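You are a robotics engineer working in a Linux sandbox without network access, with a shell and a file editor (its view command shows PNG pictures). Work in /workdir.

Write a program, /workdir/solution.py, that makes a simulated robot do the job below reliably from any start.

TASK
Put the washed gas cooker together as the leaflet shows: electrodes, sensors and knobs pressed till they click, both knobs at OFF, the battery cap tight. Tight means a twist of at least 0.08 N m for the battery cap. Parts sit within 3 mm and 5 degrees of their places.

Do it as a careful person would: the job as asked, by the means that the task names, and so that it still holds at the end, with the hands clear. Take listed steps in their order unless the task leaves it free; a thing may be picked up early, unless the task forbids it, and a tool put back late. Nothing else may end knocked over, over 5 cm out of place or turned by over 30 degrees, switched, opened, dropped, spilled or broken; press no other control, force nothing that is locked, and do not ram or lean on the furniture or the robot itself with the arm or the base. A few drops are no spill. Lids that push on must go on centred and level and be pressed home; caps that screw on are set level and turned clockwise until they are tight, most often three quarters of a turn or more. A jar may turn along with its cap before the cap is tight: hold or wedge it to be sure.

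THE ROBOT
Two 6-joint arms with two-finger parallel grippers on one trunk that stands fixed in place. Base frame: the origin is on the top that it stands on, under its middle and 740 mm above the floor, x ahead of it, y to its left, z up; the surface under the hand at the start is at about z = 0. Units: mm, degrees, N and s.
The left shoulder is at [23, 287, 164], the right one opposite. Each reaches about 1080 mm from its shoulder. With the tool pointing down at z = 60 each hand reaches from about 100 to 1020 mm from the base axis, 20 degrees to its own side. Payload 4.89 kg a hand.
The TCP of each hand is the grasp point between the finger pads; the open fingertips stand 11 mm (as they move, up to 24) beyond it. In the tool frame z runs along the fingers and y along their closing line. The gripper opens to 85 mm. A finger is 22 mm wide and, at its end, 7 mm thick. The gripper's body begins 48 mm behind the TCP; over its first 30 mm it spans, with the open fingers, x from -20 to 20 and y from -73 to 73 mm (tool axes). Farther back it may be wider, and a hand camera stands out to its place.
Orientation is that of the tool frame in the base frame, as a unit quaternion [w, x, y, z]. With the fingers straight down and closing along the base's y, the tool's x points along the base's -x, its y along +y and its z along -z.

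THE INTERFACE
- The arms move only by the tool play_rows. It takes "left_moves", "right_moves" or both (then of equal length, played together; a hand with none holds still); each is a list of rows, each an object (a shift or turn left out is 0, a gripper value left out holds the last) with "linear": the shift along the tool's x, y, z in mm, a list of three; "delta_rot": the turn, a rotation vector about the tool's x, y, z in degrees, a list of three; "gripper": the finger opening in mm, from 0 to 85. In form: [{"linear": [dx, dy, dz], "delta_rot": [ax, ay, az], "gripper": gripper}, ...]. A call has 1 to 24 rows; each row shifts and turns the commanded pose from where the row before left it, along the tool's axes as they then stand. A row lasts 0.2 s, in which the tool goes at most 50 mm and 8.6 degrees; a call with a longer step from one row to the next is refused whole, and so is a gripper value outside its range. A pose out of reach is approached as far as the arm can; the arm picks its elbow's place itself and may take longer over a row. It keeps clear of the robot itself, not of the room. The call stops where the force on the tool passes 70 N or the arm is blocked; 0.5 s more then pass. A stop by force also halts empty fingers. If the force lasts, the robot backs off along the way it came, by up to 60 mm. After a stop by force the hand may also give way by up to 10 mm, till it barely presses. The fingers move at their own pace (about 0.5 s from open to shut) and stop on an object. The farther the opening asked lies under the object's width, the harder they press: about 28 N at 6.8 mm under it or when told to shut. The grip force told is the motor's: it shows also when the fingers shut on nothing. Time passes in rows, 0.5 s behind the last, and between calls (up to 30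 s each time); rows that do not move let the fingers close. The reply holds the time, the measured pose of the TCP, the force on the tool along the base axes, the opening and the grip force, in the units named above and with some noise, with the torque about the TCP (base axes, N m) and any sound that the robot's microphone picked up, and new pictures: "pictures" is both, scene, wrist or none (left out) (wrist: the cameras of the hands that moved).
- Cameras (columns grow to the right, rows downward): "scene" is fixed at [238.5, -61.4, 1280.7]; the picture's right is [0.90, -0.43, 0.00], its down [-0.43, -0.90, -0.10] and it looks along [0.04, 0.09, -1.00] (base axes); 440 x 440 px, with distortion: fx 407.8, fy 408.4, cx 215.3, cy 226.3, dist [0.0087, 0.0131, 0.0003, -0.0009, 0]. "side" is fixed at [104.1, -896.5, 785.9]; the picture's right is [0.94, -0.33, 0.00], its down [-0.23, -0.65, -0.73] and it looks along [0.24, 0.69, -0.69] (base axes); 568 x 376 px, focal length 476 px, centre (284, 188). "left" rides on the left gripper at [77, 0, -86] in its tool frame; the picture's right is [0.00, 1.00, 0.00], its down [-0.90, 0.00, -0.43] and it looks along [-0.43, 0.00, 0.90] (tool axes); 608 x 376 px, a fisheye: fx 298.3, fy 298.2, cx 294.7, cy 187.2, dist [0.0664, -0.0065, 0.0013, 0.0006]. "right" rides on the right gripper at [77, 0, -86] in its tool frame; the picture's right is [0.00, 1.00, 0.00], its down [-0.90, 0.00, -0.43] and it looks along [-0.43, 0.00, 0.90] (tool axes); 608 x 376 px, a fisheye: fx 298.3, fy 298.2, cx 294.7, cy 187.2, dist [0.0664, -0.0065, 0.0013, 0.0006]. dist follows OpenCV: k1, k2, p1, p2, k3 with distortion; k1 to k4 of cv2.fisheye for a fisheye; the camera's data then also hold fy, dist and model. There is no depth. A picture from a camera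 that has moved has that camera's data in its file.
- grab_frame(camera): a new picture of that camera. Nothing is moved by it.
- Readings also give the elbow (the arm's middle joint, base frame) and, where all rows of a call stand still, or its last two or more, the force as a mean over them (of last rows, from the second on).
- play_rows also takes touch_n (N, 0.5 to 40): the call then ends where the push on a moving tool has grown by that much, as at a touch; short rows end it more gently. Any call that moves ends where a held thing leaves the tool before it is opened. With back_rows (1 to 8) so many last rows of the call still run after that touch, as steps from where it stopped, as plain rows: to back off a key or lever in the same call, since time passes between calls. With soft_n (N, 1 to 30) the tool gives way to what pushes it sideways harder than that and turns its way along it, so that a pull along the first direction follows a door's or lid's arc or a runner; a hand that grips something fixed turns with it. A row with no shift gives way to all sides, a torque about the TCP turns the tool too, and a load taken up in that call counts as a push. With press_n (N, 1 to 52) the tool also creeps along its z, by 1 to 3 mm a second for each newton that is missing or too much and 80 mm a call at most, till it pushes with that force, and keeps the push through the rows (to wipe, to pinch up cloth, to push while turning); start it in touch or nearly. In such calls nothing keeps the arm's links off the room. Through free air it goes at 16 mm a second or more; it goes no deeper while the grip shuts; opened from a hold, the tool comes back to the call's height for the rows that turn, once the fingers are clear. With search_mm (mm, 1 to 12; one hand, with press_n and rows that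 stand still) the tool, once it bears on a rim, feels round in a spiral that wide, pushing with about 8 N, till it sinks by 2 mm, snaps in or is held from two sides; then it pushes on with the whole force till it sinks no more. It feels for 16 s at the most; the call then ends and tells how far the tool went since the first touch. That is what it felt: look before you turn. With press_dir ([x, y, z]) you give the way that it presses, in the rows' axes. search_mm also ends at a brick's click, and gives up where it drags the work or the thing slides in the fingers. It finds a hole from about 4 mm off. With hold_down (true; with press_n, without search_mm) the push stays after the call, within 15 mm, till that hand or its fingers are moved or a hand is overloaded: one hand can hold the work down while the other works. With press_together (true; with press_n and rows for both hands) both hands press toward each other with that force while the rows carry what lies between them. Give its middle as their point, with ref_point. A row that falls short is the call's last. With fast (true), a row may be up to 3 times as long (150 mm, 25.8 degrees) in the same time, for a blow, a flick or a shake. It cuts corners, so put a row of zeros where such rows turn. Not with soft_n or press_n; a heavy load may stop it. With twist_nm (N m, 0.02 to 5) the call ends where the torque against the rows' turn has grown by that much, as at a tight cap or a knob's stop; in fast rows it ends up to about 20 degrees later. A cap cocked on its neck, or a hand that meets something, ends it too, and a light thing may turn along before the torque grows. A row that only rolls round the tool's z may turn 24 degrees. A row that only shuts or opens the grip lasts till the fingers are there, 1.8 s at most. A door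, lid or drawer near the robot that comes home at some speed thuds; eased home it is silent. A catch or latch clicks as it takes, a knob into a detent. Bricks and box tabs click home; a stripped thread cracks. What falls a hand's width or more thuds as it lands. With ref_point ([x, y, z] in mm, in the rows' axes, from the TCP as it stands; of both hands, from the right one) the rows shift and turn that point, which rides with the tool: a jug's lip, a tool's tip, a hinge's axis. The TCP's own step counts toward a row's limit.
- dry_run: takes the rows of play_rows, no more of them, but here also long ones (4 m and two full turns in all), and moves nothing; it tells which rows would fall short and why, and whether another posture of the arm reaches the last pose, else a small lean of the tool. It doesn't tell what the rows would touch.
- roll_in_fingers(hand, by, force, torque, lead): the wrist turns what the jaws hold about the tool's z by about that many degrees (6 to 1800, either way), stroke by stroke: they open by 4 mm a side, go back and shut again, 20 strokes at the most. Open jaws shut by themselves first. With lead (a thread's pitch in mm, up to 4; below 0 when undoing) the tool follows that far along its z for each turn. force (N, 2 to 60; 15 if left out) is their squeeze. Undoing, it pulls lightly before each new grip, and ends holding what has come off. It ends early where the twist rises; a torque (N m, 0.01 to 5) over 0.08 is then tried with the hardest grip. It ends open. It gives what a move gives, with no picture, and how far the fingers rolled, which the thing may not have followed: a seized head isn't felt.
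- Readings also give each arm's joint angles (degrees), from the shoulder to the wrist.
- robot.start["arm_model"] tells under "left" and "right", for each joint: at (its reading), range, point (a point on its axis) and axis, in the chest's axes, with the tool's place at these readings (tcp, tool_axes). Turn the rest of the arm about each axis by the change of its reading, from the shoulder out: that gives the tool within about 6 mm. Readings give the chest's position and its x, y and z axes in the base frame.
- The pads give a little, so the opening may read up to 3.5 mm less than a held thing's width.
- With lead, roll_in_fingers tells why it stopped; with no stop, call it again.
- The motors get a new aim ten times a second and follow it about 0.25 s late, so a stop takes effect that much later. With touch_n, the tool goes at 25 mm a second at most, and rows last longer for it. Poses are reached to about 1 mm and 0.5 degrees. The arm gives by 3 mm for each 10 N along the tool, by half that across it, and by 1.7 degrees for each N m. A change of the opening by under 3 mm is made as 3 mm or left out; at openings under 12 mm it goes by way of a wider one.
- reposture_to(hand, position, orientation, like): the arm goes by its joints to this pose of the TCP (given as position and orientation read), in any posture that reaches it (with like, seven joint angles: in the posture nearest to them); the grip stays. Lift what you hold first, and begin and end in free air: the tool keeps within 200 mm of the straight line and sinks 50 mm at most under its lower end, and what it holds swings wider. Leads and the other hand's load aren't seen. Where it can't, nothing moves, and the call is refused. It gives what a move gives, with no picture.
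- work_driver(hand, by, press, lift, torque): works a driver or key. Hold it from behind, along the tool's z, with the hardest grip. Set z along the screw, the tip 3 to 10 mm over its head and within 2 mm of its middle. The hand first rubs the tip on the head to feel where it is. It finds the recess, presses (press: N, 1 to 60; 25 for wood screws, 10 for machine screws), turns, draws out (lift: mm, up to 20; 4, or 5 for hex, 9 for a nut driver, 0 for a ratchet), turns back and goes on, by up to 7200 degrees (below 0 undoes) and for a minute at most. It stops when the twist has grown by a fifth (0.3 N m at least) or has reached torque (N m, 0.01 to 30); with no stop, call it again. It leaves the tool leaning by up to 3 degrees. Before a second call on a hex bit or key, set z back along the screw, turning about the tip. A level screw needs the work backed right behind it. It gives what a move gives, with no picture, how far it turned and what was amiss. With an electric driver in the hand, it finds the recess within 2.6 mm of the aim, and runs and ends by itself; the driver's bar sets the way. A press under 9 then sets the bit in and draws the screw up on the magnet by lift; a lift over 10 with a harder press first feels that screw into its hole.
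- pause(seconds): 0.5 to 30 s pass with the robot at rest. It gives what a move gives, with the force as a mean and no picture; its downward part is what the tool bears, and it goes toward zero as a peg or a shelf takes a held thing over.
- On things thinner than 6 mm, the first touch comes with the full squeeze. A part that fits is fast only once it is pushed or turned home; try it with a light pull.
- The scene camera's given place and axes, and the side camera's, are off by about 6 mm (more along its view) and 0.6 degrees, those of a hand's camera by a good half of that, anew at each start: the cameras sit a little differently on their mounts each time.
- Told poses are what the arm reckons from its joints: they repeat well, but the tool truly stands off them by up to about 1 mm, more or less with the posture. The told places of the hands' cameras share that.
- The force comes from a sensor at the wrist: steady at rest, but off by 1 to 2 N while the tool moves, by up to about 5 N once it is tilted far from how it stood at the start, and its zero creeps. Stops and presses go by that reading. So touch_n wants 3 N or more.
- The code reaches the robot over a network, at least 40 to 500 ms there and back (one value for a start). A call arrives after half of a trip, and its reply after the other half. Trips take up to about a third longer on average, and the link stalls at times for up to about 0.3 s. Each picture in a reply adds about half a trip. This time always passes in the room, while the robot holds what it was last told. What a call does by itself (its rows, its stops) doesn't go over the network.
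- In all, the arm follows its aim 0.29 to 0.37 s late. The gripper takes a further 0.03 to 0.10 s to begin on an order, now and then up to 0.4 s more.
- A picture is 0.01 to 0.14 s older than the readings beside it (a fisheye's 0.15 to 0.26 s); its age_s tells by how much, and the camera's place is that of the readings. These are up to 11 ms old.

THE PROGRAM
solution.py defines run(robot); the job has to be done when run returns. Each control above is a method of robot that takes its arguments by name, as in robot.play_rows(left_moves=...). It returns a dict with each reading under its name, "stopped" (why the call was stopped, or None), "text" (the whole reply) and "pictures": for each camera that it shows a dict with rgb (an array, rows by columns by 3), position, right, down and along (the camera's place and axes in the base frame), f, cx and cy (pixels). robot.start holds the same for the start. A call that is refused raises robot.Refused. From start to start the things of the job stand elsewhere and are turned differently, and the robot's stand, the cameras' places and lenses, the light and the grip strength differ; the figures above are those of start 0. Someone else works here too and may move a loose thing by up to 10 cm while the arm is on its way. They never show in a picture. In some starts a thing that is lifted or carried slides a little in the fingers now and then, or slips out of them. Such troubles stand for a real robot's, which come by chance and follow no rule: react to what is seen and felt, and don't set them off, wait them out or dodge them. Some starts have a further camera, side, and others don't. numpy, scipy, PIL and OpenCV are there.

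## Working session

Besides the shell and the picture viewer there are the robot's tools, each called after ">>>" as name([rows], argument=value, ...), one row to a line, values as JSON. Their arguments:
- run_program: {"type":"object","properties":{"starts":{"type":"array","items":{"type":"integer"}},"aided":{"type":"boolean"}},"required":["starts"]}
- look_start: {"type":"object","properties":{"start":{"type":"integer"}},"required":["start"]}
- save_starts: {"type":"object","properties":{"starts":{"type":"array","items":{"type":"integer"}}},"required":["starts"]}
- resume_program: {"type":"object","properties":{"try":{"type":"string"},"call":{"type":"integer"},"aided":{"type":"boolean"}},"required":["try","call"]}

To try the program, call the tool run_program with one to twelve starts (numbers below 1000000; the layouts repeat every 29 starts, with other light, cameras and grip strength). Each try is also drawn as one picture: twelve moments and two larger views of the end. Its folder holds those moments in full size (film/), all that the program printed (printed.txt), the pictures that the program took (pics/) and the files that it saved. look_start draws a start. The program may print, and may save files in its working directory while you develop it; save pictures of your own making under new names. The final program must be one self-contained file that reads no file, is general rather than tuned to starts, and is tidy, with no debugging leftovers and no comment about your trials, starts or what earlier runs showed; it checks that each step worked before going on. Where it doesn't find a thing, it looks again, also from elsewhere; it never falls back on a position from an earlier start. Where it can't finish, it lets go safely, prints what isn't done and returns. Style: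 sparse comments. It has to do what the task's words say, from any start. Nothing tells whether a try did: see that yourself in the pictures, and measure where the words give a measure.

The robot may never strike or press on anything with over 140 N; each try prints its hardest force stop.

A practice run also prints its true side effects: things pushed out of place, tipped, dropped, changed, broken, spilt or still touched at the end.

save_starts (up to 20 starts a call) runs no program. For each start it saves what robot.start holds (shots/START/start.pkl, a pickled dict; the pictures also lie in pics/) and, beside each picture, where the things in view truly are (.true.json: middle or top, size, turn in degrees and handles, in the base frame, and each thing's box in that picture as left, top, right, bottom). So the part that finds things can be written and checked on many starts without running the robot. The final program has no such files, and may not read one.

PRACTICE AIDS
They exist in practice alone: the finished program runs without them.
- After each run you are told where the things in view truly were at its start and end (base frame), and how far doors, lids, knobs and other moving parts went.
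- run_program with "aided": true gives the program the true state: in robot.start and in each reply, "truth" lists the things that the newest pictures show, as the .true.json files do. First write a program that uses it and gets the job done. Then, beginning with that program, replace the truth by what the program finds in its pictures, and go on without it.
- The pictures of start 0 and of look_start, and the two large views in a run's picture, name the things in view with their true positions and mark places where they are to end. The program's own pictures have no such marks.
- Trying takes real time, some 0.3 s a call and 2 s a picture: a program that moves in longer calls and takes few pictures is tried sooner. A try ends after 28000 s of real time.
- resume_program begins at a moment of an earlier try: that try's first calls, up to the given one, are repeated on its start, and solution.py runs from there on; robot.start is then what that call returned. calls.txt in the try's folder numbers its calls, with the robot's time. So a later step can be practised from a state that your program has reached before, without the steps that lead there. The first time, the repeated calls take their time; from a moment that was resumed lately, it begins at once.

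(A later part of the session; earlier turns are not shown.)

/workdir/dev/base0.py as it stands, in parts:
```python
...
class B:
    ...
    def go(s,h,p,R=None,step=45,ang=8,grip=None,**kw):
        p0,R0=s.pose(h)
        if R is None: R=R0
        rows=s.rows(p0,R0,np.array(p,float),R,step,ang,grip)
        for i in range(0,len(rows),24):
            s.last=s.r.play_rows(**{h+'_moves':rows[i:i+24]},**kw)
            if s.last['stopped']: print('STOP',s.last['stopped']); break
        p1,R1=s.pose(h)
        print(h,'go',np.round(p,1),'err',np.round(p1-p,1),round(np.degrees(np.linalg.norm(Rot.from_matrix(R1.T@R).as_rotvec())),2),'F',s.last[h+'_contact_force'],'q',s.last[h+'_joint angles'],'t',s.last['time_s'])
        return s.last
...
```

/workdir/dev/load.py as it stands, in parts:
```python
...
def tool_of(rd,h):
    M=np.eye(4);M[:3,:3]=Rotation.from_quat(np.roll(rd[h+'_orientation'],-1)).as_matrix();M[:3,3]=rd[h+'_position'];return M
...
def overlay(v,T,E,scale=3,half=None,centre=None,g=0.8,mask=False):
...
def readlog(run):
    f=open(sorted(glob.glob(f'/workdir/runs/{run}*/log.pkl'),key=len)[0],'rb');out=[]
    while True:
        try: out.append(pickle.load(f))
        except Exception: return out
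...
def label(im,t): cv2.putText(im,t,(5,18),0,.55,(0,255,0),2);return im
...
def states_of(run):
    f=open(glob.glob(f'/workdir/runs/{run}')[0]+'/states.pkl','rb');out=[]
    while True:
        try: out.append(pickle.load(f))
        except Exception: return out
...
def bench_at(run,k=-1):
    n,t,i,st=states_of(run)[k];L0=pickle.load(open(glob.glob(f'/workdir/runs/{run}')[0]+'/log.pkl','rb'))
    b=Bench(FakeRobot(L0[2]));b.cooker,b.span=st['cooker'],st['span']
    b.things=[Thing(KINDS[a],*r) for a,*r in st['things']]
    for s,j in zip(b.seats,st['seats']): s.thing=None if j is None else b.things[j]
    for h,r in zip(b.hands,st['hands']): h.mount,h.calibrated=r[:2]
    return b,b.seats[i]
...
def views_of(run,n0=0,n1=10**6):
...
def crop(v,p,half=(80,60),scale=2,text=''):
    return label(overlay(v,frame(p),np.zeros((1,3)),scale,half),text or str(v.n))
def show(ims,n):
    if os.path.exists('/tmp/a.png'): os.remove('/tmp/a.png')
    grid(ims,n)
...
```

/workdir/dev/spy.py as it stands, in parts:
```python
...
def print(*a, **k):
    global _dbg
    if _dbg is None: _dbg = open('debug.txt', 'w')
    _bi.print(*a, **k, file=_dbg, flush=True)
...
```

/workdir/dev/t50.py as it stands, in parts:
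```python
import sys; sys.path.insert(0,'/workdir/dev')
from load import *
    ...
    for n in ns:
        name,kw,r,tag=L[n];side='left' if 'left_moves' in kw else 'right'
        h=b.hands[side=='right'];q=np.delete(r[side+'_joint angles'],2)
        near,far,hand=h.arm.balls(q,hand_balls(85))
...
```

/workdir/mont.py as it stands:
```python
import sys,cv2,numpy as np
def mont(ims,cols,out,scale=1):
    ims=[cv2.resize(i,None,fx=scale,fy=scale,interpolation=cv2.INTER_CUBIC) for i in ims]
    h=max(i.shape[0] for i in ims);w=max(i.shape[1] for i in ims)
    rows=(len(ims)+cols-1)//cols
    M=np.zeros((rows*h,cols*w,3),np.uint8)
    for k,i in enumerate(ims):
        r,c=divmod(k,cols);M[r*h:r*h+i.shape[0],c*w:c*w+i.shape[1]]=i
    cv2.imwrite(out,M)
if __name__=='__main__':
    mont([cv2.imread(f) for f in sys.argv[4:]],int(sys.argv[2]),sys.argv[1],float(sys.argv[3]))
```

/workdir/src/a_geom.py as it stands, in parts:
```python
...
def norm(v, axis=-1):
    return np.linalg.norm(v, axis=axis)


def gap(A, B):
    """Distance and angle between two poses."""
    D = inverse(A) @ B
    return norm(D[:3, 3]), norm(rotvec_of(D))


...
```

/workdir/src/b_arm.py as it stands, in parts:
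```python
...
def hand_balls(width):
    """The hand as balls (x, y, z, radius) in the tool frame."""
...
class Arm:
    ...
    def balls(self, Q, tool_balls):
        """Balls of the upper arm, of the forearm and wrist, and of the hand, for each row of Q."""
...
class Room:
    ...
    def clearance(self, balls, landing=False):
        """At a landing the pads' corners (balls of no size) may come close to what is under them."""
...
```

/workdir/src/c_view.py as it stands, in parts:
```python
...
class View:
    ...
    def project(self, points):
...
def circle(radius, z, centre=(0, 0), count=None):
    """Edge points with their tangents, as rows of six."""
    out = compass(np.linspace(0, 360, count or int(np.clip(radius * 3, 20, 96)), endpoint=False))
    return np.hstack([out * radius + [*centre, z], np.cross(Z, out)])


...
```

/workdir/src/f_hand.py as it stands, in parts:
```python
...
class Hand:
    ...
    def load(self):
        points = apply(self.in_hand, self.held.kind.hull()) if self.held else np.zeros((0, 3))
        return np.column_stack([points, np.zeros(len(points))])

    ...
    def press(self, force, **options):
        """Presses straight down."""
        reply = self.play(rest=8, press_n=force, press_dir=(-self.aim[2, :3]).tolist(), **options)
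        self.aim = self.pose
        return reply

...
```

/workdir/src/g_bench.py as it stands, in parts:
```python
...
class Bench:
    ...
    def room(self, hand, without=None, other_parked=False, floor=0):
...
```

```bash
cd /workdir && cat > dev/calls.py <<'E'
import sys; sys.path.insert(0,'/workdir/dev')
from load import *
np.set_printoptions(suppress=True,linewidth=220,precision=1)
run=sys.argv[1];L=readlog(run)
for n in range(int(sys.argv[2]),int(sys.argv[3])+1):
    name,kw,r,tag=L[n];side='left' if 'left_moves' in kw or kw.get('hand')=='left' else 'right'
    q=np.delete(r[side+'_joint angles'],2);T=tool_of(r,side)
    print(n,side[0],len(kw.get(side+'_moves',[])),{k:v for k,v in kw.items() if 'moves' not in k and k not in('press_dir','hand')},'q',q,'p',T[:3,3],'z',T[:3,2].round(2).tolist(),'F',r[side+'_contact_force'],'w',r[side+'_width'],'t',r['time_s'],str(r['stopped'] or '')[:60])
    if len(sys.argv)>4: print('      ',r['text'][:int(sys.argv[4])].replace('\n',' | '))
E
python3 dev/calls.py 023_start61 86 93; python3 dev/calls.py 023_start61 90 91 900
```

```text
86 l 12 {'touch_n': 3} q [ 44.9  54.7  56.6 107.5  75.7  74.3] p [ 487.4 -278.8   25.9] z [-0.22, -0.13, -0.97] F [0.1, -0.3, 1.1] w 8.7 t 319.2 stopped in row 12 (left hand): the force on the tool changed
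87 l 1 {} q [ 44.9  54.7  56.6 107.5  75.7  74.3] p [ 487.5 -278.8   25.9] z [-0.22, -0.13, -0.97] F [0.3, 0.0, 0.0] w 17.7 t 320.5 
88 l 3 {} q [ 43.9  52.1  53.4 101.5  75.7  73.3] p [ 499.5 -271.6   78.8] z [-0.22, -0.13, -0.97] F [0.2, 0.1, 0.0] w 17.7 t 321.9 
89 l 13 {'pictures': 'wrist'} q [46.8 59.4 39.3 99.6 89.2 26.8] p [ 546.1 -299.3   80.6] z [0.0, -0.02, -1.0] F [-5.3, 0.2, 22.1] w 18.3 t 325.6 
90 l 3 {} q [ 47.   59.4  39.5 100.   89.4  26.7] p [ 545.8 -300.    80.1] z [0.01, -0.02, -1.0] F [-9.0, -3.2, 38.7] w 19.2 t 327.2 
91 l 3 {'pictures': 'wrist'} q [46.8 59.8 39.  99.2 89.4 26.4] p [ 547.1 -297.4   76.5] z [-0.0, -0.01, -1.0] F [1.0, 1.4, 3.3] w 17.7 t 328.8 stopped in row 3 (left hand): the force on the tool passed i
92 l 12 {} q [ 58.9  54.1  53.7 108.2 115.2  88. ] p [ 456.9 -297.3   75.7] z [0.37, 0.21, -0.9] F [0.5, -0.8, -0.6] w 17.7 t 332.2 
93 l 4 {} q [ 57.1  55.5  56.4 113.2 115.1  86. ] p [ 478.3 -284.9   41.3] z [0.37, 0.21, -0.91] F [-0.9, -1.4, -0.7] w 17.7 t 333.9 
90 l 3 {} q [ 47.   59.4  39.5 100.   89.4  26.7] p [ 545.8 -300.    80.1] z [0.01, -0.02, -1.0] F [-9.0, -3.2, 38.7] w 19.2 t 327.2 
       time_s: 327.2 | left_position: [545.8, -300.0, 80.1] | left_orientation: [0.005, 0.176, 0.984, -0.01] | left_contact_force: [-9.0, -3.2, 38.7] | left_mean force: [-8.27, -2.62, 38.27] | left_moment: [-0.63, -0.01, 0.03] | left_width: 19.2 | left_grasp_force: 4.8 | left_joint angles: [47.0, 59.4, 0.0, 39.5, 100.0, 89.4, 26.7] | left_elbow: [305.0, 148.1, 380.0] | right_position: [252.5, -354.3, 644.8] | right_orientation: [0.001, 0.192, 0.981, 0.002] | right_contact_force: [1.0, -0.3, -0.2] | right_mean force: [0.87, -0.38, -0.12] | right_moment: [0.06, 0.14, 0.0] | right_width: 17.7 | right_grasp_force: 0.0 | right_joint angles: [-22.8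, -22.3, 0.0, 55.2, 33.0, 89.8, -0.7] | right_elbow: [-86.0, -351.0, 557.0] | left joints allow a turn about the tool's z of: [200.0, -140.0] | chest position: [-0.2, -0.1, 163.9] | chest axes: [[1.0, 0.0, 0.0007], [0.0, 1.0, -0.0004], [-0.0007, 0.0004, 1.0]]
91 l 3 {'pictures': 'wrist'} q [46.8 59.8 39.  99.2 89.4 26.4] p [ 547.1 -297.4   76.5] z [-0.0, -0.01, -1.0] F [1.0, 1.4, 3.3] w 17.7 t 328.8 stopped in row 3 (left hand): the force on the tool passed i
       time_s: 328.8 | left_position: [547.1, -297.4, 76.5] | left_orientation: [0.0, 0.177, 0.984, -0.006] | left_contact_force: [1.0, 1.4, 3.3] | left_mean force: [-11.29, -3.18, 55.94] | left_moment: [0.05, 0.08, 0.02] | left_width: 17.7 | left_grasp_force: 0.0 | left_joint angles: [46.8, 59.8, 0.0, 39.0, 99.2, 89.4, 26.4] | left_elbow: [306.0, 148.0, 378.0] | right_position: [252.9, -354.6, 644.5] | right_orientation: [0.0, 0.192, 0.981, 0.002] | right_contact_force: [0.7, -0.6, 0.1] | right_mean force: [0.74, -0.39, -0.12] | right_moment: [0.1, 0.13, 0.0] | right_width: 17.7 | right_grasp_force: 0.1 | right_joint angles: [-22.8, -22.3, 0.0, 55.2, 33.0, 89.8, -0.8] | right_elbow: [-86.0, -351.0, 557.0] | left joints allow a turn about the tool's z of: [200.0, -140.0] | chest position: [-0.1, -0.1, 163.9] | chest axes: [[1.0, 0.0, 0.0001], [0.0, 1.0, 0.0], [-0.0001, 0.0, 1.0]] | stops so far: 1, the hardest at 70 N | stopped in row 3 (l
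```

```bash
cd /workdir && cat dev/t39.py; python3 dev/calls.py 023_start64 123 128; cat > dev/t51.py <<'E'
import sys; sys.path.insert(0,'/workdir/dev')
from load import *
np.set_printoptions(suppress=True,linewidth=200,precision=1)
run='023_start64';L=readlog(run);k=max(i for i,s in enumerate(states_of(run)) if s[0]<125);b,_=bench_at(run,k)
for n in (124,125,126):
    h=b.hands[0];q=np.delete(L[n][2]['left_joint angles'],2)
    near,far,hand=h.arm.balls(q,hand_balls(9));room=b.room(h,None,True)
    print(n,[round(room.clearance(far[:,i:i+1])[0]) for i in range(far.shape[1])]);print(far[0,5:11])
E
python3 dev/t51.py
```

```text
import sys; sys.path.insert(0,'/workdir/dev')
from load import *
np.set_printoptions(suppress=True,precision=0,linewidth=220)
rows=[]
for d in sorted(glob.glob('/workdir/runs/0*_start*')):
    run=os.path.basename(d)
    if int(run[:3])<14 or not os.path.exists(d+'/states.pkl') or not os.path.exists(d+'/log.pkl'): continue
    try: b,_=bench_at(run,0)
    except Exception as e: continue
    b.things=[]
    room=Room(b.posts(),[b.body()],np.array([[0,0,5000,1.]]),0)
    f=open(d+'/log.pkl','rb');n=0
    while True:
        try: e=pickle.load(f)
        except Exception: break
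        for h in b.hands:
            if h.side+'_moves' in e[1]:
                q=np.delete(e[2][h.side+'_joint angles'],2)
                near,far,hb=h.arm.balls(q,hand_balls(10))
                B=np.vstack([far[0],hb[0,:4]]);B[:,3]=1e-3
                if B[:,2].min()<190: rows.append((run,n,q,room.clearance(B[:,None]),'leant' in e[2].get('text','')))
        n+=1
pickle.dump(rows,open('/tmp/links.pkl','wb'))
D=np.array([r[3] for r in rows]);print(len(rows))
for i in range(5,19):
    o=np.argsort(D[:,i]);seen=[];out=[]
    for k in o:
        if rows[k][0] not in seen: seen.append(rows[k][0]);out.append(f'{D[k,i]:.0f}{"*"*rows[k][4]}({rows[k][0][1:3]}/{rows[k][0][9:]}:{rows[k][1]})')
        if len(out)>6: break
    print(i,' '.join(out))
123 l 3 {} q [ 23.7  39.6 102.2 159.2  26.2 109.1] p [ 506.  -159.   111.6] z [-0.24, -0.87, -0.42] F [-0.6, -0.9, 1.1] w 8.8 t 427.4 
124 l 3 {} q [ 23.7  39.6 102.2 159.2  26.2 109.1] p [ 505.9 -159.1  111.3] z [-0.24, -0.87, -0.42] F [-0.6, -1.0, 1.2] w 8.8 t 428.7 
125 l 9 {'touch_n': 4} q [ 23.7  40.  102.2 159.6  26.2 109.1] p [ 505.8 -159.1  107.3] z [-0.24, -0.87, -0.42] F [-0.9, -1.1, 1.0] w 8.8 t 430.3 stopped in row 5 (left hand): the force on the tool changed 
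126 l 8 {'press_n': 24, 'search_mm': 4} q [ 22.4  46.  102.2 169.   17.9 112. ] p [ 506.  -157.7   92.1] z [-0.26, -0.92, -0.29] F [-0.2, -1.2, 2.7] w 8.8 t 435.0 stopped in row 8 (left hand): it sank and bears again, or is
127 l 1 {} q [ 22.4  46.  102.2 168.9  17.9 112. ] p [ 506.  -157.7   92.1] z [-0.26, -0.92, -0.29] F [-1.0, -1.2, 1.7] w 18.0 t 436.1 
128 l 5 {'pictures': 'wrist'} q [ 17.3  39.5 106.3 150.8  16.8  95.5] p [ 520.3 -106.9  107.5] z [-0.26, -0.92, -0.29] F [-0.6, -1.8, 1.2] w 18.0 t 437.9 
124 [197, 209, 222, 234, 209, 165, 122, 94, 81, 72, 71, 91, 82, 83, 70]
[[486.3 225.3 240.2  44. ]
 [514.7 212.8 200.9  44. ]
 [530.  213.7 183.5  50. ]
 [505.9 158.8 183.5  50. ]
 [476.2  91.  183.5  50. ]
 [460.5  97.9 178.1  46. ]]
125 [198, 210, 222, 235, 206, 163, 120, 92, 78, 53, 62, 87, 80, 81, 36]
[[486.8 225.1 236.9  44. ]
 [514.9 212.7 197.4  44. ]
 [530.2 213.7 179.9  50. ]
 [506.  158.7 179.9  50. ]
 [476.3  91.  179.9  50. ]
 [460.6  97.9 174.5  46. ]]
126 [201, 211, 221, 211, 171, 132, 90, 19, 22, 11, 12, 24, 52, 30, 9]
[[495.8 232.9 187.5  44. ]
 [520.1 222.8 145.   44. ]
 [533.6 224.8 126.1  50. ]
 [510.8 169.4 126.1  50. ]
 [482.6 101.  126.1  50. ]
 [467.  107.4 119.7  46. ]]
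```

View /workdir/runs/023_start65/film.png

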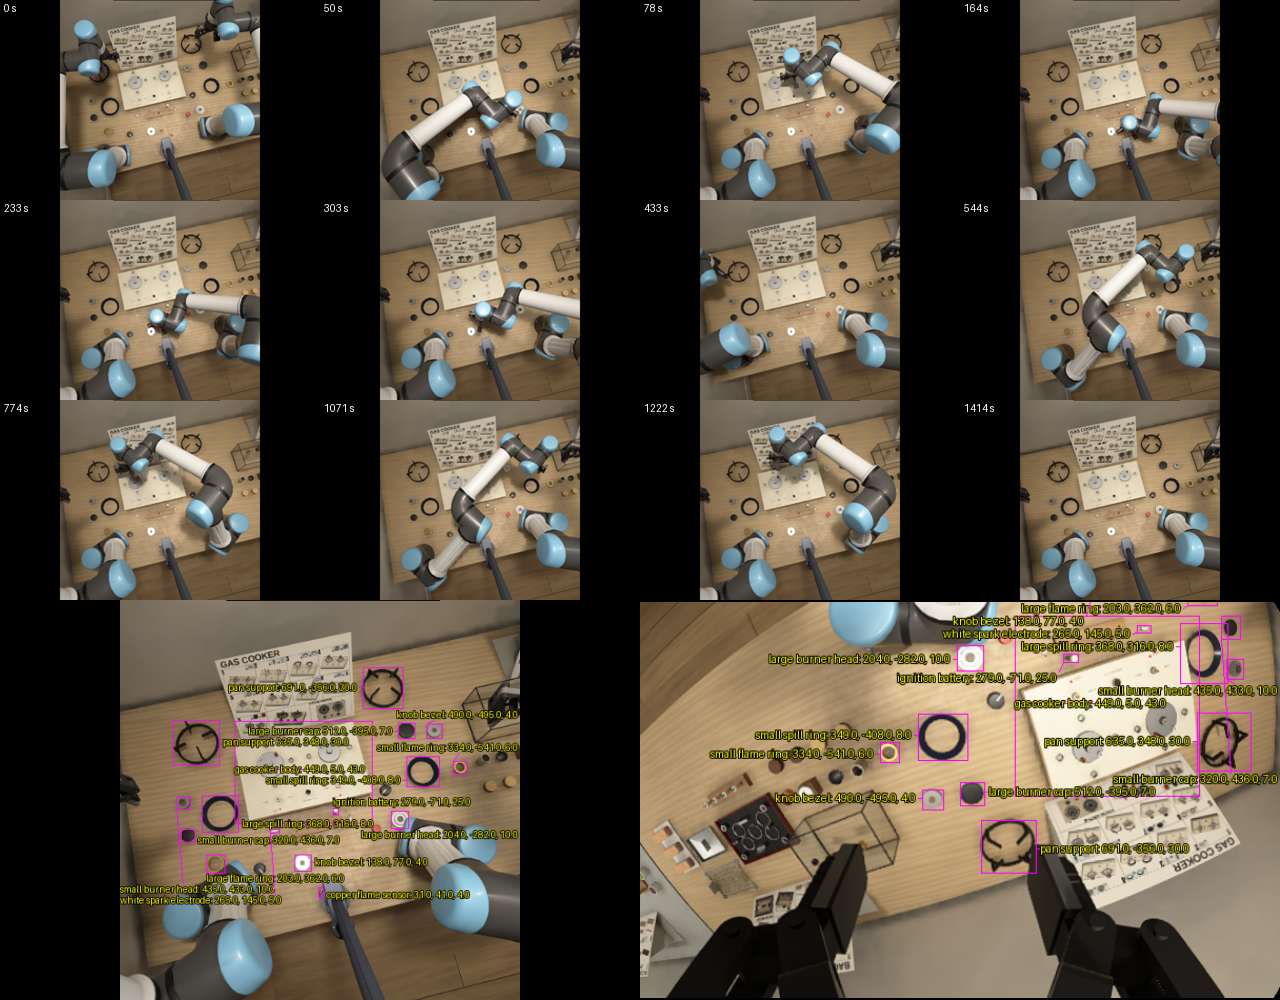

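```bash
cd /workdir && cat > dev/t52.py <<'E'
import sys; sys.path.insert(0,'/workdir/dev')
from load import *
np.set_printoptions(suppress=True,linewidth=200,precision=1)
rows=[]
for d in sorted(glob.glob('/workdir/runs/02[0-3]_start*')):
    run=os.path.basename(d)
    if not os.path.exists(d+'/log.pkl'): continue
    f=open(d+'/log.pkl','rb');prev=None;n=0
    while True:
        try: e=pickle.load(f)
        except Exception: break
        name,kw,r,tag=e
        if tag and int(tag.split()[0])>3: break
        if kw.get('press_n')==24:
            s='left' if 'left_moves' in kw else 'right'
            A,B=tool_of(prev,s),tool_of(r,s);q=np.delete(prev[s+'_joint angles'],2)
            rows.append((gap(A,B)[1],q[4],q[3],'search_mm' in kw,(B-A)[2,3],run[4:],n,r.get('heard',''),-A[2,2]))
        prev=r;n+=1
rows.sort()
for r in rows[::6]+rows[-14:]: print(np.round(r[:3],1),r[3],round(r[4],1),r[5:8],round(r[8],2))
print(len(rows))
E
python3 dev/t52.py
python3 - <<'E'
import sys; sys.path.insert(0,'/workdir/dev')
from load import *
V=views_of('023_start65',57,150)
p=np.array([31,41,4.])
V=[v for v in V if norm(v.eye-p)<330 and np.all(np.abs(v.project(p)-[304,188])<[290,175])]
V.sort(key=lambda v:norm(v.eye-p))
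print([(v.n,v.eye.round().tolist()) for v in V[:6]])
show([crop(v,p,(110,90),2) for v in V[:6]],3)
E
```

```text
[ 0.4 46.  80.4] False -3.5 ('start17', 44, 'snap') 0.42
[ 0.6 29.  95.1] False -2.6 ('start31', 105, 'snap') 0.34
[ 0.7 40.  76. ] False -1.4 ('start61', 75, 'snap') 0.34
[  0.7  34.1 101.3] False -11.4 ('start20', 95, '') 0.42
[ 0.8 35.  79.6] False -2.3 ('start19', 59, 'snap') 0.34
[ 0.9 34.9 89.9] False -1.8 ('start21', 75, 'snap') 0.42
[  0.9  28.2 114.3] False -3.9 ('start26', 136, 'snap') 0.42
[ 1.  44.9 81.1] False -2.3 ('start42', 47, 'snap') 0.43
[  1.   25.5 130.5] False -7.0 ('start22', 57, 'snap') 0.42
[ 1.1 34.6 96. ] False -2.9 ('start19', 86, 'snap') 0.42
[ 1.1 38.8 88.6] False -2.2 ('start63', 98, 'snap') 0.42
[  1.3  25.3 133.5] False -1.7 ('start23', 135, 'snap') 0.42
[  1.4  25.8 158. ] False -1.8 ('start68', 134, 'snap') 0.42
[ 1.7 42.4 79.8] True -9.8 ('start62', 79, '') 0.42
[  2.7  34.  100. ] True -10.0 ('start64', 76, '') 0.42
[ 3.7 32.6 99.2] True -12.1 ('start13', 154, 'snap') 0.42
[  8.3  26.  126.4] True -11.4 ('start28', 138, 'snap') 0.42
[  3.2  33.8 103.1] True -4.8 ('start67', 144, '') 0.42
[ 3.7 35.2 86.9] True -6.8 ('start68', 102, '') 0.42
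[ 3.7 32.6 99.2] True -12.1 ('start13', 154, 'snap') 0.42
[ 6.7 44.8 79.9] True -11.1 ('start71', 46, 'snap') 0.42
[  6.9 122.3  47.9] True -4.9 ('start42', 72, 'snap') 0.42
[  7.2  25.2 134.1] True -12.3 ('start58', 146, 'snap') 0.42
[  8.2  26.4 124.2] True -10.5 ('start26', 77, 'snap') 0.42
[  8.3  26.2 159.6] True -15.2 ('start64', 126, 'snap') 0.42
[  8.3  26.  126.4] True -11.4 ('start28', 138, 'snap') 0.42
[ 8.3 35.2 93. ] True -14.1 ('start58', 120, 'snap') 0.42
[  8.3  33.3 102.3] True -11.8 ('start71', 97, 'snap') 0.42
[ 8.4 35.9 97.3] True -12.3 ('start27', 93, 'snap') 0.42
[  8.6  34.9 100.6] True -10.5 ('start17', 89, 'snap') 0.43
[  8.9  25.9 126.9] True -10.4 ('start63', 125, 'snap') 0.42
102
[(109, [60.0, 65.0, 286.0]), (66, [211.0, 63.0, 232.0]), (82, [63.0, -49.0, 281.0]), (60, [113.0, -102.0, 252.0]), (64, [185.0, -74.0, 232.0]), (59, [13.0, -128.0, 253.0])]
```

View /tmp/a.png

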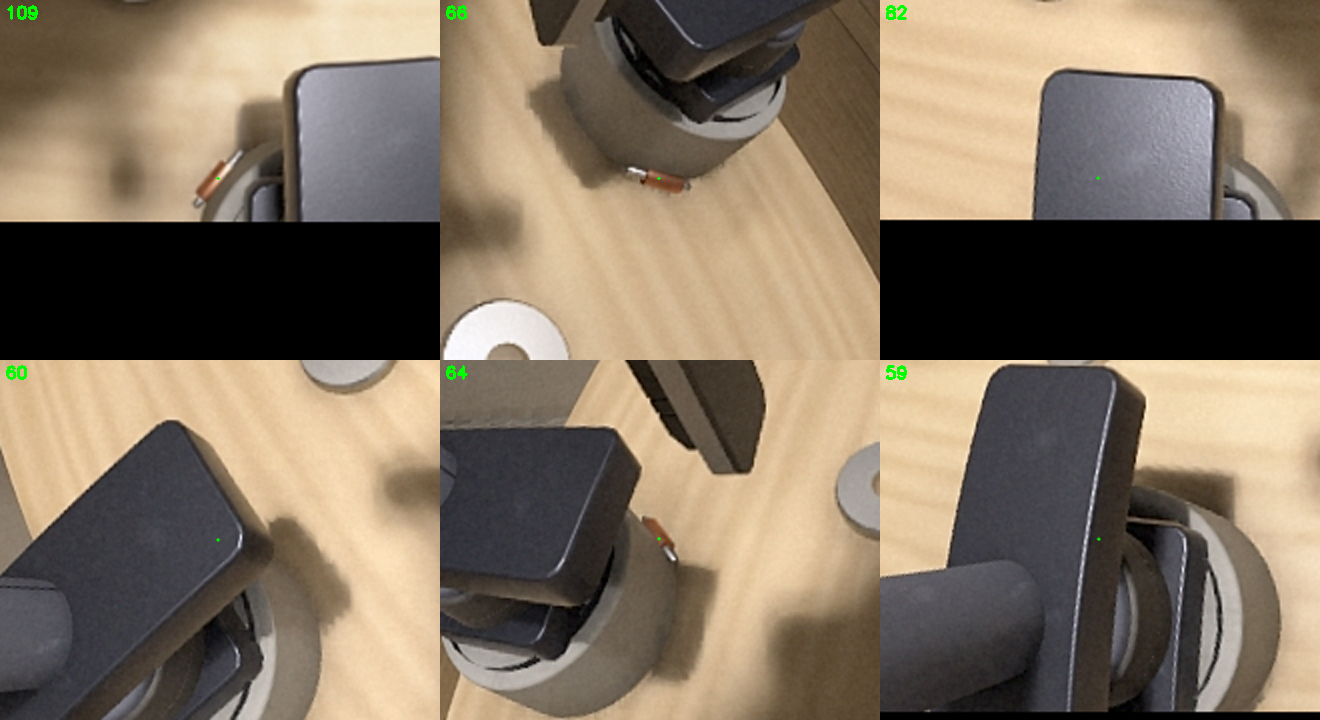

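```bash
cd /workdir && cat src/c_view.py src/e_find.py
```

```text
# ---------------------------------------------------------------- pictures

def sample(image, uv):
    flat = np.asarray(uv, np.float32).reshape(-1, 1, 2) if np.ndim(uv) != 3 else uv.astype(np.float32)
    return cv2.remap(image, flat, None, cv2.INTER_LINEAR).reshape(np.shape(uv)[:-1] + image.shape[2:])


def hue_of(rgb):
    """Redness and yellowness as log ratios: shadows hardly change them."""
    logs = np.log(rgb + 10)
    return logs[..., :2] - logs[..., 1:]


class View:
    """A picture with its camera. The mount is a small correction of the camera's told pose."""
    wood = None

    def __init__(self, picture, tool=None):
        self.rgb = picture['rgb'].astype(np.float32)
        self.told = np.eye(4)
        self.told[:3] = np.column_stack([picture[k] for k in ('right', 'down', 'along', 'position')])
        self.focal = np.array([picture['f'], picture.get('fy', picture['f'])])
        self.centre = np.array([picture['cx'], picture['cy']])
        self.fisheye = picture.get('model') == 'fisheye'
        self.dist = np.array(picture.get('dist', np.zeros(5)), float)
        self.tool = tool
        self.free = np.zeros(self.rgb.shape[:2], np.uint8)
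        self.free[4:-4, 4:-4] = 1
        self.remount(np.zeros(6))

    def remount(self, mount):
        self.pose = self.told @ frame(mount[:3], mount[3:])
        self.eye = self.pose[:3, 3]

    def project(self, points):
        x, y, z = np.moveaxis((points - self.eye) @ self.pose[:3, :3], -1, 0)
        k, r = self.dist, np.hypot(x, y) + 1e-9
        angle = np.minimum(np.arctan2(r, z), 1.4 if self.fisheye else 1.1)
        if self.fisheye:
            s = angle * np.polyval([*k[::-1], 1], angle ** 2) / r
            a, b = x * s, y * s
        else:
            a, b, r2 = x * np.tan(angle) / r, y * np.tan(angle) / r, np.tan(angle) ** 2
            s = np.polyval([k[4], k[1], k[0], 1], r2)
            a, b = (a * s + 2 * k[2] * a * b + k[3] * (r2 + 2 * a * a),
                    b * s + 2 * k[3] * a * b + k[2] * (r2 + 2 * b * b))
        return np.stack([a, b], -1) * self.focal + self.centre

    def shows(self, points):
        return sample(self.free * np.float32(1), self.project(points)) > 0.99

    def hide_balls(self, balls):
        for ball, uv in zip(balls, self.project(balls[:, :3])):
            v = ball[:3] - self.eye
            if v @ self.pose[:3, 2] > 0 and norm(v) > 1.3 * ball[3]:
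                a = np.cross(v, self.pose[:3, 1] + 1e-3)
                rim = compass(np.arange(0, 360, 30))[:, :2] @ [a / norm(a), np.cross(v, a) / norm(v) / norm(a)]
                self.hide(ball[:3] + rim * ball[3] * 1.08)

    def hide(self, points):
        cv2.fillConvexPoly(self.free, cv2.convexHull(self.project(points).round().astype(np.int32)), 0)

    def without(self, *pieces):
        view = copy.copy(self)
        view.free = self.free.copy()
        for points in pieces:
            view.hide(points)
        return view

    def hide_fingers(self, width):
        tip, half = fingertip(width), width / 2
        for s in (-1, 1):
            pad = [(x, y, z) for x in (-12, 12) for y in (half - 1, half + 8.5) for z in (tip + 1, tip - 38)]
            back = [(x, y, z) for x in (-8, 8) for y in (half + 6, half + 16) for z in (tip - 5, tip - 38)]
            links = [(x, y, z) for x in (-21, 21) for y, z in (
                (half - 1, tip - 37), (half + 36, tip - 37), (78, -62), (60, -90), (2, -90), (2, -55))]
            for corners in (pad, back, links):
                self.hide(apply(self.tool, np.array(corners) * [1, s, 1]))


# ---------------------------------------------------------------- fitting shapes to the edges in pictures

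def circle(radius, z, centre=(0, 0), count=None):
    """Edge points with their tangents, as rows of six."""
    out = compass(np.linspace(0, 360, count or int(np.clip(radius * 3, 20, 96)), endpoint=False))
    return np.hstack([out * radius + [*centre, z], np.cross(Z, out)])


def segment(a, b, pitch=3.0):
    a, b = np.array(a, float), np.array(b, float)
    n = int(max(2, norm(b - a) / pitch))
    return np.hstack([a + np.outer((np.arange(n) + 0.5) / n, b - a), np.tile((b - a) / norm(b - a), (n, 1))])


def moved(T, edges):
    return np.hstack([apply(T, edges[:, :3]), edges[:, 3:] @ T[:3, :3].T])


class Shape:
    """A solid of revolution about z, given by its profile of (radius, z), counter-clockwise."""

    def __init__(self, *profile):
        self.profile = p = np.array(profile, float)
        self.radius, self.height = p.max(0)
        self.bore = p[:, 0].min()
        grid = np.stack(np.meshgrid(np.arange(0, self.radius + 1, 0.25), np.arange(-1, self.height + 1, 0.25)), -1)
        outline = np.vstack([p, p[::-1] * [-1, 1]] if self.bore == 0 else [p]).astype(np.float32)
        self.solid = np.array([[cv2.pointPolygonTest(outline, tuple(q), True) > 0.15 for q in row] for row in grid])
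        before, after = p - np.roll(p, 1, 0), np.roll(p, -1, 0) - p
        convex = (before[:, 0] * after[:, 1] > before[:, 1] * after[:, 0]) & (p[:, 0] > 0)
        self.circles = np.vstack([circle(r, z) for r, z in p[convex]])
        self.corners = np.vstack([circle(r, z, count=4 * int(r / 6 + 2))[:, :3] for r, z in p[convex]])
        self.surface = np.vstack([circle(*spot[:2], count=8 + int(spot[0]))[:, :3] for a, b in zip(p, p + after)
                                  for spot in np.linspace(a, b, int(norm(b - a) / 6 + 1), endpoint=False)])
        self.walls = [(r, z, dr / dz, dz) for (r, z), (dr, dz) in zip(p, after) if dz > 4 and abs(dr) < dz / 8 and r]

    def posts(self, foot):
        steps = [(r, z) for r, z in self.profile if np.all(self.profile >= [r, z], 1).sum() == 1]
        return [(*foot[:2], self.bore * (self.bore > 30), r, foot[2] + z) for r, z in steps]

    def covers(self, points):
        column = np.minimum(np.hypot(points[..., 0], points[..., 1]) * 4 + 0.5, self.solid.shape[1] - 1)
        row = np.clip(points[..., 2] * 4 + 4.5, 0, self.solid.shape[0] - 1)
        return self.solid[row.astype(int), column.astype(int)]

    def in_sight(self, points, eye):
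        rays = (eye - points) / norm(eye - points)[:, None]
        steps = np.arange(1, min(2 * self.radius + self.height, self.height / (abs(rays[:, 2]).min() + 0.01)), 1.2)
        return ~self.covers(points[:, None] + steps[:, None] * rays[:, None]).any(1)

    def edges(self, eye):
        """The rims and flanks that an eye sees."""
        edges, away = [self.circles], np.hypot(*eye[:2])
        for r, z, taper, height in self.walls:
            if away > r + 0.15 * abs(eye[2]):
                half = np.degrees(np.arccos(np.clip((r + taper * (eye[2] - z)) / away, -1, 1)))
                for out in compass(heading_of(eye) + np.array([half, -half])):
                    edges.append(segment(*(out * (r + taper * h) + Z * (z + h) for h in (0.7, height - 0.7)), 1.2))
        edges = np.vstack(edges)
        return edges[self.in_sight(edges[:, :3], eye)]


def seek_edges(view, points, tangents, span):
    """Looks across each expected edge; gives pixel, normal, offset of the edge found, and a weight."""
    uv = view.project(points)
    along = view.project(points + 0.5 * tangents) - uv
    along /= norm(along)[:, None] + 1e-9
    normal = along[:, ::-1] * [1, -1]
    steps = np.arange(-span - 1.5, span + 1.6, 0.5)
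    lines = uv[:, None] + steps[:, None] * normal[:, None]
    profile = sum(sample(view.rgb, lines + t * along[:, None]) for t in (-1, 0, 1)) / 3
    change = profile[:, 4:] - profile[:, :-4]
    level = profile.mean((1, 2))[:, None] + 40
    slope = np.sqrt((change ** 2).mean(-1) + 3 * change.var(-1)) / level
    steps = steps[2:-2]
    peak = (slope[:, 1:-1] >= slope[:, 2:]) & (slope[:, 1:-1] >= slope[:, :-2])
    merit = peak * slope[:, 1:-1] ** 0.7 * np.exp(-0.8 * (steps[1:-1] / span) ** 2)
    i, rows = merit.argmax(1) + 1, np.arange(len(uv))
    a, b, c = slope[rows, i - 1], slope[rows, i], slope[rows, i + 1]
    offset = steps[i] + 0.25 * np.clip((c - a) / (2 * b - a - c + 1e-6), -1, 1)
    seen = sample(view.free * np.float32(1), uv) > 0.99
    seen &= sample(view.free * np.float32(1), uv + offset[:, None] * normal) > 0.99
    return uv, normal, offset, seen * (merit.max(1) > 0) * b ** 2 / (b ** 2 + 0.06 ** 2), seen


def fit(views, edges, pose_of, start, loose, spans=(5, 3, 2, 1.5, 1.5), prepare=None):
    """Fits parameters so that edges(eye), placed at pose_of(x), meet the edges in the pictures.

    Gives the parameters, the share of the visible edges that were met, and the share that was visible."""
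    start, loose = np.array(start, float), np.array(loose, float)
    x = start.copy()

    def pixels(x, shapes):
        if prepare:
            prepare(x)
        return np.vstack([v.project(apply(pose_of(x), s[:, :3])) for v, s in zip(views, shapes)])

    for span in spans:
        T = pose_of(x)
        shapes = [edges(apply(inverse(T), v.eye)) for v in views]
        found = [seek_edges(v, apply(T, s[:, :3]), s[:, 3:] @ T[:3, :3].T, span) for v, s in zip(views, shapes)]
        uv, normal, offset, weight, seen = (np.concatenate(f) for f in zip(*found))
        J = np.stack([((pixels(x + d, shapes) - uv) * normal).sum(1) / 0.05 for d in np.eye(len(x)) * 0.05], 1)
        step, prior = np.zeros(len(x)), (0.7 / loose) ** 2
        for scale in (1, 0.5, 0.3, 0.3):
            w = weight / (1 + ((offset - J @ step) / (scale * span)) ** 2) ** 2
            step = np.linalg.solve(J.T * w @ J + np.diag(prior), J.T * w @ offset + prior * (start - x))
        x = x + step
        pixels(x, shapes)
    met = weight * (np.abs(offset - J @ step) < 1)
    return x, met.sum() / max(seen.sum(), 1), seen.mean()


def agreement(view, edges, T):
    """The share of the visible edges that a picture bears out, and the share that is visible."""
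    rows = moved(T, edges(apply(inverse(T), view.eye)))
    _, _, offset, weight, seen = seek_edges(view, rows[:, :3], rows[:, 3:], 1.5)
    return weight[np.abs(offset) < 1].sum() / max(seen.sum(), 1), seen.mean()


def refine(views, edges, T, loose, spans=(5, 3, 2, 1.5, 1.5)):
    """Fits a pose; loose tells how far it may be off along and about its own axes."""
    x, met, seen = fit(views, edges, lambda x: T @ frame(x[:3], x[3:]), np.zeros(6), np.maximum(loose, 1e-3), spans)
    return T @ frame(x[:3], x[3:]), met, seen


# ---------------------------------------------------------------- finding things

class Chart:
    """A patch of the table as a grid: rows along x, columns along y."""

    def __init__(self, low, high, pitch):
        self.pitch = pitch
        axes = (np.arange(a, b, pitch).astype(np.float32) for a, b in zip(low, high))
        self.xy = np.stack(np.meshgrid(*axes, indexing='ij'), -1)

    def points(self, z, window=np.s_[:, :]):
        return np.insert(self.xy[window], 2, z, -1)

    def picture(self, view, z, window=np.s_[:, :]):
        """What a view shows on a level plane, and where it is not hidden."""
        uv = view.project(self.points(z, window))
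        return sample(view.rgb, uv), cv2.erode(sample(view.free, uv), np.ones((5, 5), np.uint8))

    def stamp(self, points, values, size):
        """A correlation kernel that holds the values at the points."""
        half = int(size / self.pitch) + 2
        kernel = np.zeros((2 * half + 1, 2 * half + 1), np.float32)
        np.add.at(kernel, tuple((points[:, :2] / self.pitch + half).round().astype(int).T), values)
        return kernel


def correlate(image, kernel):
    return cv2.filter2D(image.astype(np.float32), -1, kernel, borderType=cv2.BORDER_CONSTANT)


def slopes(image, blur):
    image = cv2.GaussianBlur(image, (0, 0), blur)
    return np.stack([cv2.Sobel(image, cv2.CV_32F, 0, 1), cv2.Sobel(image, cv2.CV_32F, 1, 0)]) / 8


def find_cooker(views, low, high, pitch):
    """Seeks the pale plate with its two burner discs; gives its pose and how well it matches."""
    chart = Chart(np.array(low) - 230, np.array(high) + 230, pitch)
    outline = np.vstack([segment(a, b, 3) for a, b in zip(PLATE, np.roll(PLATE, -1, 0))])
    rims = np.vstack([circle(b.disc.radius, 0, b.centre[:2]) for b in BURNERS])
    inward, warmer, seen = 0, 0, 0
    for view in views:
        rgb, free = chart.picture(view, PLATE_HEIGHT)
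        pale, warm = slopes(np.log(rgb[..., 2] + 10), 1.2), slopes(hue_of(rgb).sum(-1), 1.2)
        inward, warmer = (total + free * g / (norm(g, 0) + soft)
                          for total, g, soft in ((inward, pale, 0.03), (warmer, warm, 0.015)))
        seen = seen + free
    inward, warmer = (total / np.maximum(seen, 1) ** 0.5 for total in (inward, warmer))
    best, edge = (-1, None), int(230 / pitch)
    for yaw in np.arange(-16, 16.1, 2):
        score = 0
        for field, edges, sign in ((inward, outline, 1), (warmer, outline, -1), (warmer, rims, -1)):
            edges = moved(turn(Z, yaw), edges)
            normals = sign * np.cross(Z, edges[:, 3:]) / len(edges) / 3
            score = score + sum(correlate(field[i], chart.stamp(edges, normals[:, i], 250)) for i in (0, 1))
        score = score[edge:-edge, edge:-edge]
        if score.max() > best[0]:
            spot = chart.xy[edge:-edge, edge:-edge].reshape(-1, 2)[score.argmax()]
            best = score.max(), upright(*spot, PLATE_HEIGHT, yaw)
    return best[::-1]


def sharpness(eye, points):
    return np.interp(norm(points - eye), (120, 330, 440), (3, 1, 0))


class Search:
    """Seeks parts in a patch of the table, in several views at once."""
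    BORDER = 50

    def __init__(self, views, low, high, planes=PLANES):
        self.views, self.planes = views, planes
        self.charts = {pitch: Chart(low, high, pitch) for pitch in (1, 2)}
        self.fields = {}

    def field(self, z, pitch):
        """Edge directions on a level plane, as cosine and sine of the doubled angle; off-plane edges fade."""
        if (z, pitch) not in self.fields:
            chart = self.charts[pitch]
            total = np.zeros((3, *chart.xy.shape[:2]), np.float32)
            for view in self.views:
                first, last = ((view.eye[:2] + d - chart.xy[0, 0]) // pitch for d in (-310, 310))
                window = tuple(slice(int(max(a, 0)), int(max(b, 0))) for a, b in zip(first, last))
                if chart.xy[window].size:
                    rgb, free = chart.picture(view, z, window)
                    tones = np.dstack([np.log(rgb.mean(-1) + 10), hue_of(rgb) * np.float32(2)])
                    a, b = slopes(tones, 0.8)
                    strength = (a * a + b * b).sum(-1) + 0.05 ** 2
                    weight = free * sharpness(view.eye, chart.points(z, window))
                    total[:, *window] += weight * np.stack([(a * a - b * b).sum(-1), (2 * a * b).sum(-1), strength]) / strength
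            self.fields[z, pitch] = [np.pad(part / (total[2] + 0.15), self.BORDER) for part in total[:2]]
        return self.fields[z, pitch]

    def match(self, kind, T, pitch):
        """How well the outline of a part in the attitude T meets the edges, all over the chart."""
        edges = moved(T, kind.outline(apply(inverse(T), 1e4 * Z)))
        a, b = edges[:, 3], edges[:, 4]
        weights = np.column_stack([b * b - a * a, -2 * a * b]) / (a * a + b * b).sum()
        levels = self.planes[np.abs(edges[:, 2:3] - self.planes).argmin(1)]
        rows, columns = self.charts[pitch].xy.shape[:2]
        score = np.zeros((rows, columns), np.float32)
        for (i, j), z, pair in zip((edges[:, :2] / pitch + self.BORDER).round().astype(int), levels, weights):
            for field, weight in zip(self.field(z, pitch), pair):
                cv2.scaleAdd(field[i:i + rows, j:j + columns], weight, score, score)
        return score

    def candidates(self, kind, restings, allowed, count):
        """The poses at which a part, resting in one of the given ways, matches best. allowed maps xy to a mask, or
        to one for each resting."""
        pitch = 1 if kind.shape.radius < 10 else 2
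        xy = self.charts[pitch].xy
        best, which = np.zeros(xy.shape[:2], np.float32), np.zeros(xy.shape[:2], int)
        for index, (T, mask) in enumerate(zip(restings, np.broadcast_to(allowed(xy), (len(restings), *best.shape)))):
            score = self.match(kind, T, pitch) * mask if mask.any() else 0
            which[score > best] = index
            best = np.maximum(score, best)
        poses = []
        while len(poses) < count and best.any():
            i, j = map(int, np.unravel_index(best.argmax(), best.shape))
            poses.append(shift(*xy[i, j]) @ restings[which[i, j]])
            cv2.circle(best, (j, i), int(np.clip(kind.shape.radius, 12, 20) / pitch), 0, -1)
        return poses


def tone_of(view, points):
    points = points[view.shows(points)]
    if len(points) < 4:
        return np.full(3, np.nan)
    rgb = sample(view.rgb, view.project(points))
    return np.median(np.column_stack([hue_of(rgb), np.log(rgb.mean(1) + 10)]), 0)


def colour_match(kind, T, view):
    """How well a part's colours suit its kind, taken against the wood round it or else the table's usual tone."""
    middle = apply(T, Z * kind.shape.height / 2)
    floor = PLATE_HEIGHT * (middle[2] > PLATE_HEIGHT)
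    grounds = [tone_of(view, circle(max(kind.shape.radius, 12) + 10, floor, middle[:2], 32)[:, :3])]
    if view.wood is not None:
        grounds += [view.wood, np.r_[view.wood[:2], grounds[0][2] - 0.3]]
    misfits = [(tone_of(view, apply(T, points)) - grounds - COLOURS[colour][0]) / COLOURS[colour][1]
               for colour, points in kind.patches(apply(inverse(T), view.eye), 50 < tilt_of(T) < 130)]
    return np.nan_to_num(np.exp(-0.75 * np.mean(np.square(misfits), (0, 2)))).max()


def stem_contrast(view, T):
    """How much the end of a lying pin's stem stands out. Its other end is shorter, and would leave this spot bare."""
    def across(heights):
        spots = np.array([[(0, y, z) for y in np.arange(-6, 6.1, 0.75)] for z in heights])
        rgb = sample(view.rgb, view.project(apply(T, spots))).mean(0)
        tones = np.column_stack([3 * hue_of(rgb), np.log(rgb.mean(1) + 10)])
        return tones - np.linspace(tones[:3].mean(0), tones[-3:].mean(0), len(tones))

    stem, beyond = across((1, 1.8, 2.6, 3.4)), across((-3, -2.2, -1.4))
    return min(norm(stem)[6:11].mean(), norm((stem - beyond)[7:10].mean(0)))


def best_views(thing, views, count, least=0.4, share=0.3):
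    probes = apply(thing.pose, thing.kind.hull())
    worth = [sharpness(v.eye, thing.middle) * max(v.shows(probes).mean() - least, 0) for v in views]
    return [views[i] for i in np.argsort(worth)[::-1][:count] if worth[i] > share * max(worth)]


def judge(thing, views, spans=(4, 3, 2, 1.5)):
    """Fits a resting part to the best views of it; gives the pose and a score, or no score if none shows it."""
    kind, T, views = thing.kind, thing.pose, best_views(thing, views, 3)
    if not views:
        return T, None
    middle, results = shift(*thing.middle), []
    for start in [T, T @ kind.reversal] if thing.lying else [T]:
        def pose_of(x):
            return middle @ upright(x[0], x[1], 0, x[2]) @ inverse(middle) @ start

        x, met, _ = fit(views, thing.edges, pose_of, np.zeros(3),
                        (3, 3, 8 if thing.lying or not kind.round else 0.001), spans)
        colours = [colour_match(kind, pose_of(x), view) for view in views]
        score = met * ((max(colours) + np.mean(colours)) / 2) ** 0.5
        stem = np.mean([stem_contrast(view, pose_of(x)) for view in views]) if kind in PINS else 0
        results.append((score + stem, pose_of(x), score))
    judge.last = [r[0] for r in results], met, colours  #D
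    return max(results, key=lambda result: result[0])[1:]


def line_up_knob(view, T):
    """Turns a knob's pose so that its x lies along the white line; also tells how well the line was seen."""
    guesses = [T @ turn(Z, angle) @ shift(9, aside, 24) for angle in range(0, 360, 3) for aside in range(-3, 4)]
    spots = np.array([(x, y, 0) for x in range(-6, 7, 2) for y in (-3.2, -1.1, 1.1, 3.2)])
    rgb = sample(view.rgb, view.project(np.array([apply(guess, spots) for guess in guesses])))
    light = np.log(rgb.mean(-1) + 10).reshape(len(guesses), -1, 4)
    middle = guesses[np.minimum(light[..., 1] - light[..., 0], light[..., 2] - light[..., 3]).sum(1).argmax()]
    sides = np.vstack([segment((-6.5, y, 0), (6.5, y, 0), 0.5) for y in (-2, 2)])
    middle, met, seen = refine([view], lambda eye: sides, middle, (0, 2, 3, 0, 0, 30), (4, 3, 2, 1.5, 1.5, 1.5))
    return T @ turn(Z, heading_of((inverse(T) @ middle)[:3, 0])), met * seen
```

```bash
cd /workdir && cat > dev/t53.py <<'E'
import sys; sys.path.insert(0,'/workdir/dev')
from load import *
from scipy.optimize import least_squares
np.set_printoptions(suppress=True,linewidth=200,precision=1)
V={v.n:v for v in views_of('023_start65',57,150)}
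p=np.array([31,41,4.])
def px(n,x,y): # from the shown panel
    c=np.round(V[n].project(p));return c+np.array([110,90])-np.array([x,y])/2-.5
def tri(*obs):
    r=least_squares(lambda P:np.concatenate([V[n].project(P)-px(n,x,y) for n,x,y in obs]),[50,0,80.]);return r.x,np.abs(r.fun).max()
print(tri((82,163,70),(109,293,62),(60,175,55),(59,115,3)))
print(tri((82,342,78),(60,268,178),(59,230,8)))
print(tri((82,342,78),(59,230,8)))
print(tri((82,163,70),(109,293,62)))
ims=[]
for n in (109,66,60,64,59,82):
    E=np.vstack([circle(47,0),circle(47,45),circle(42,50)])
    ims.append(label(overlay(V[n],np.eye(4),E,2,(110,110),(20,10,40)),str(n)))
show(ims,3)
E
python3 dev/t53.py
```

```text
(array([ 73.7,  26.5, 105.7]), np.float64(1.9779670188843))
(array([ 74.5, -25.2, 105.1]), np.float64(6.8677664910051135))
(array([ 71.9, -27. , 112.8]), np.float64(2.338067473092451))
(array([ 73.7,  26.9, 107.1]), np.float64(1.7646385736553043))
```

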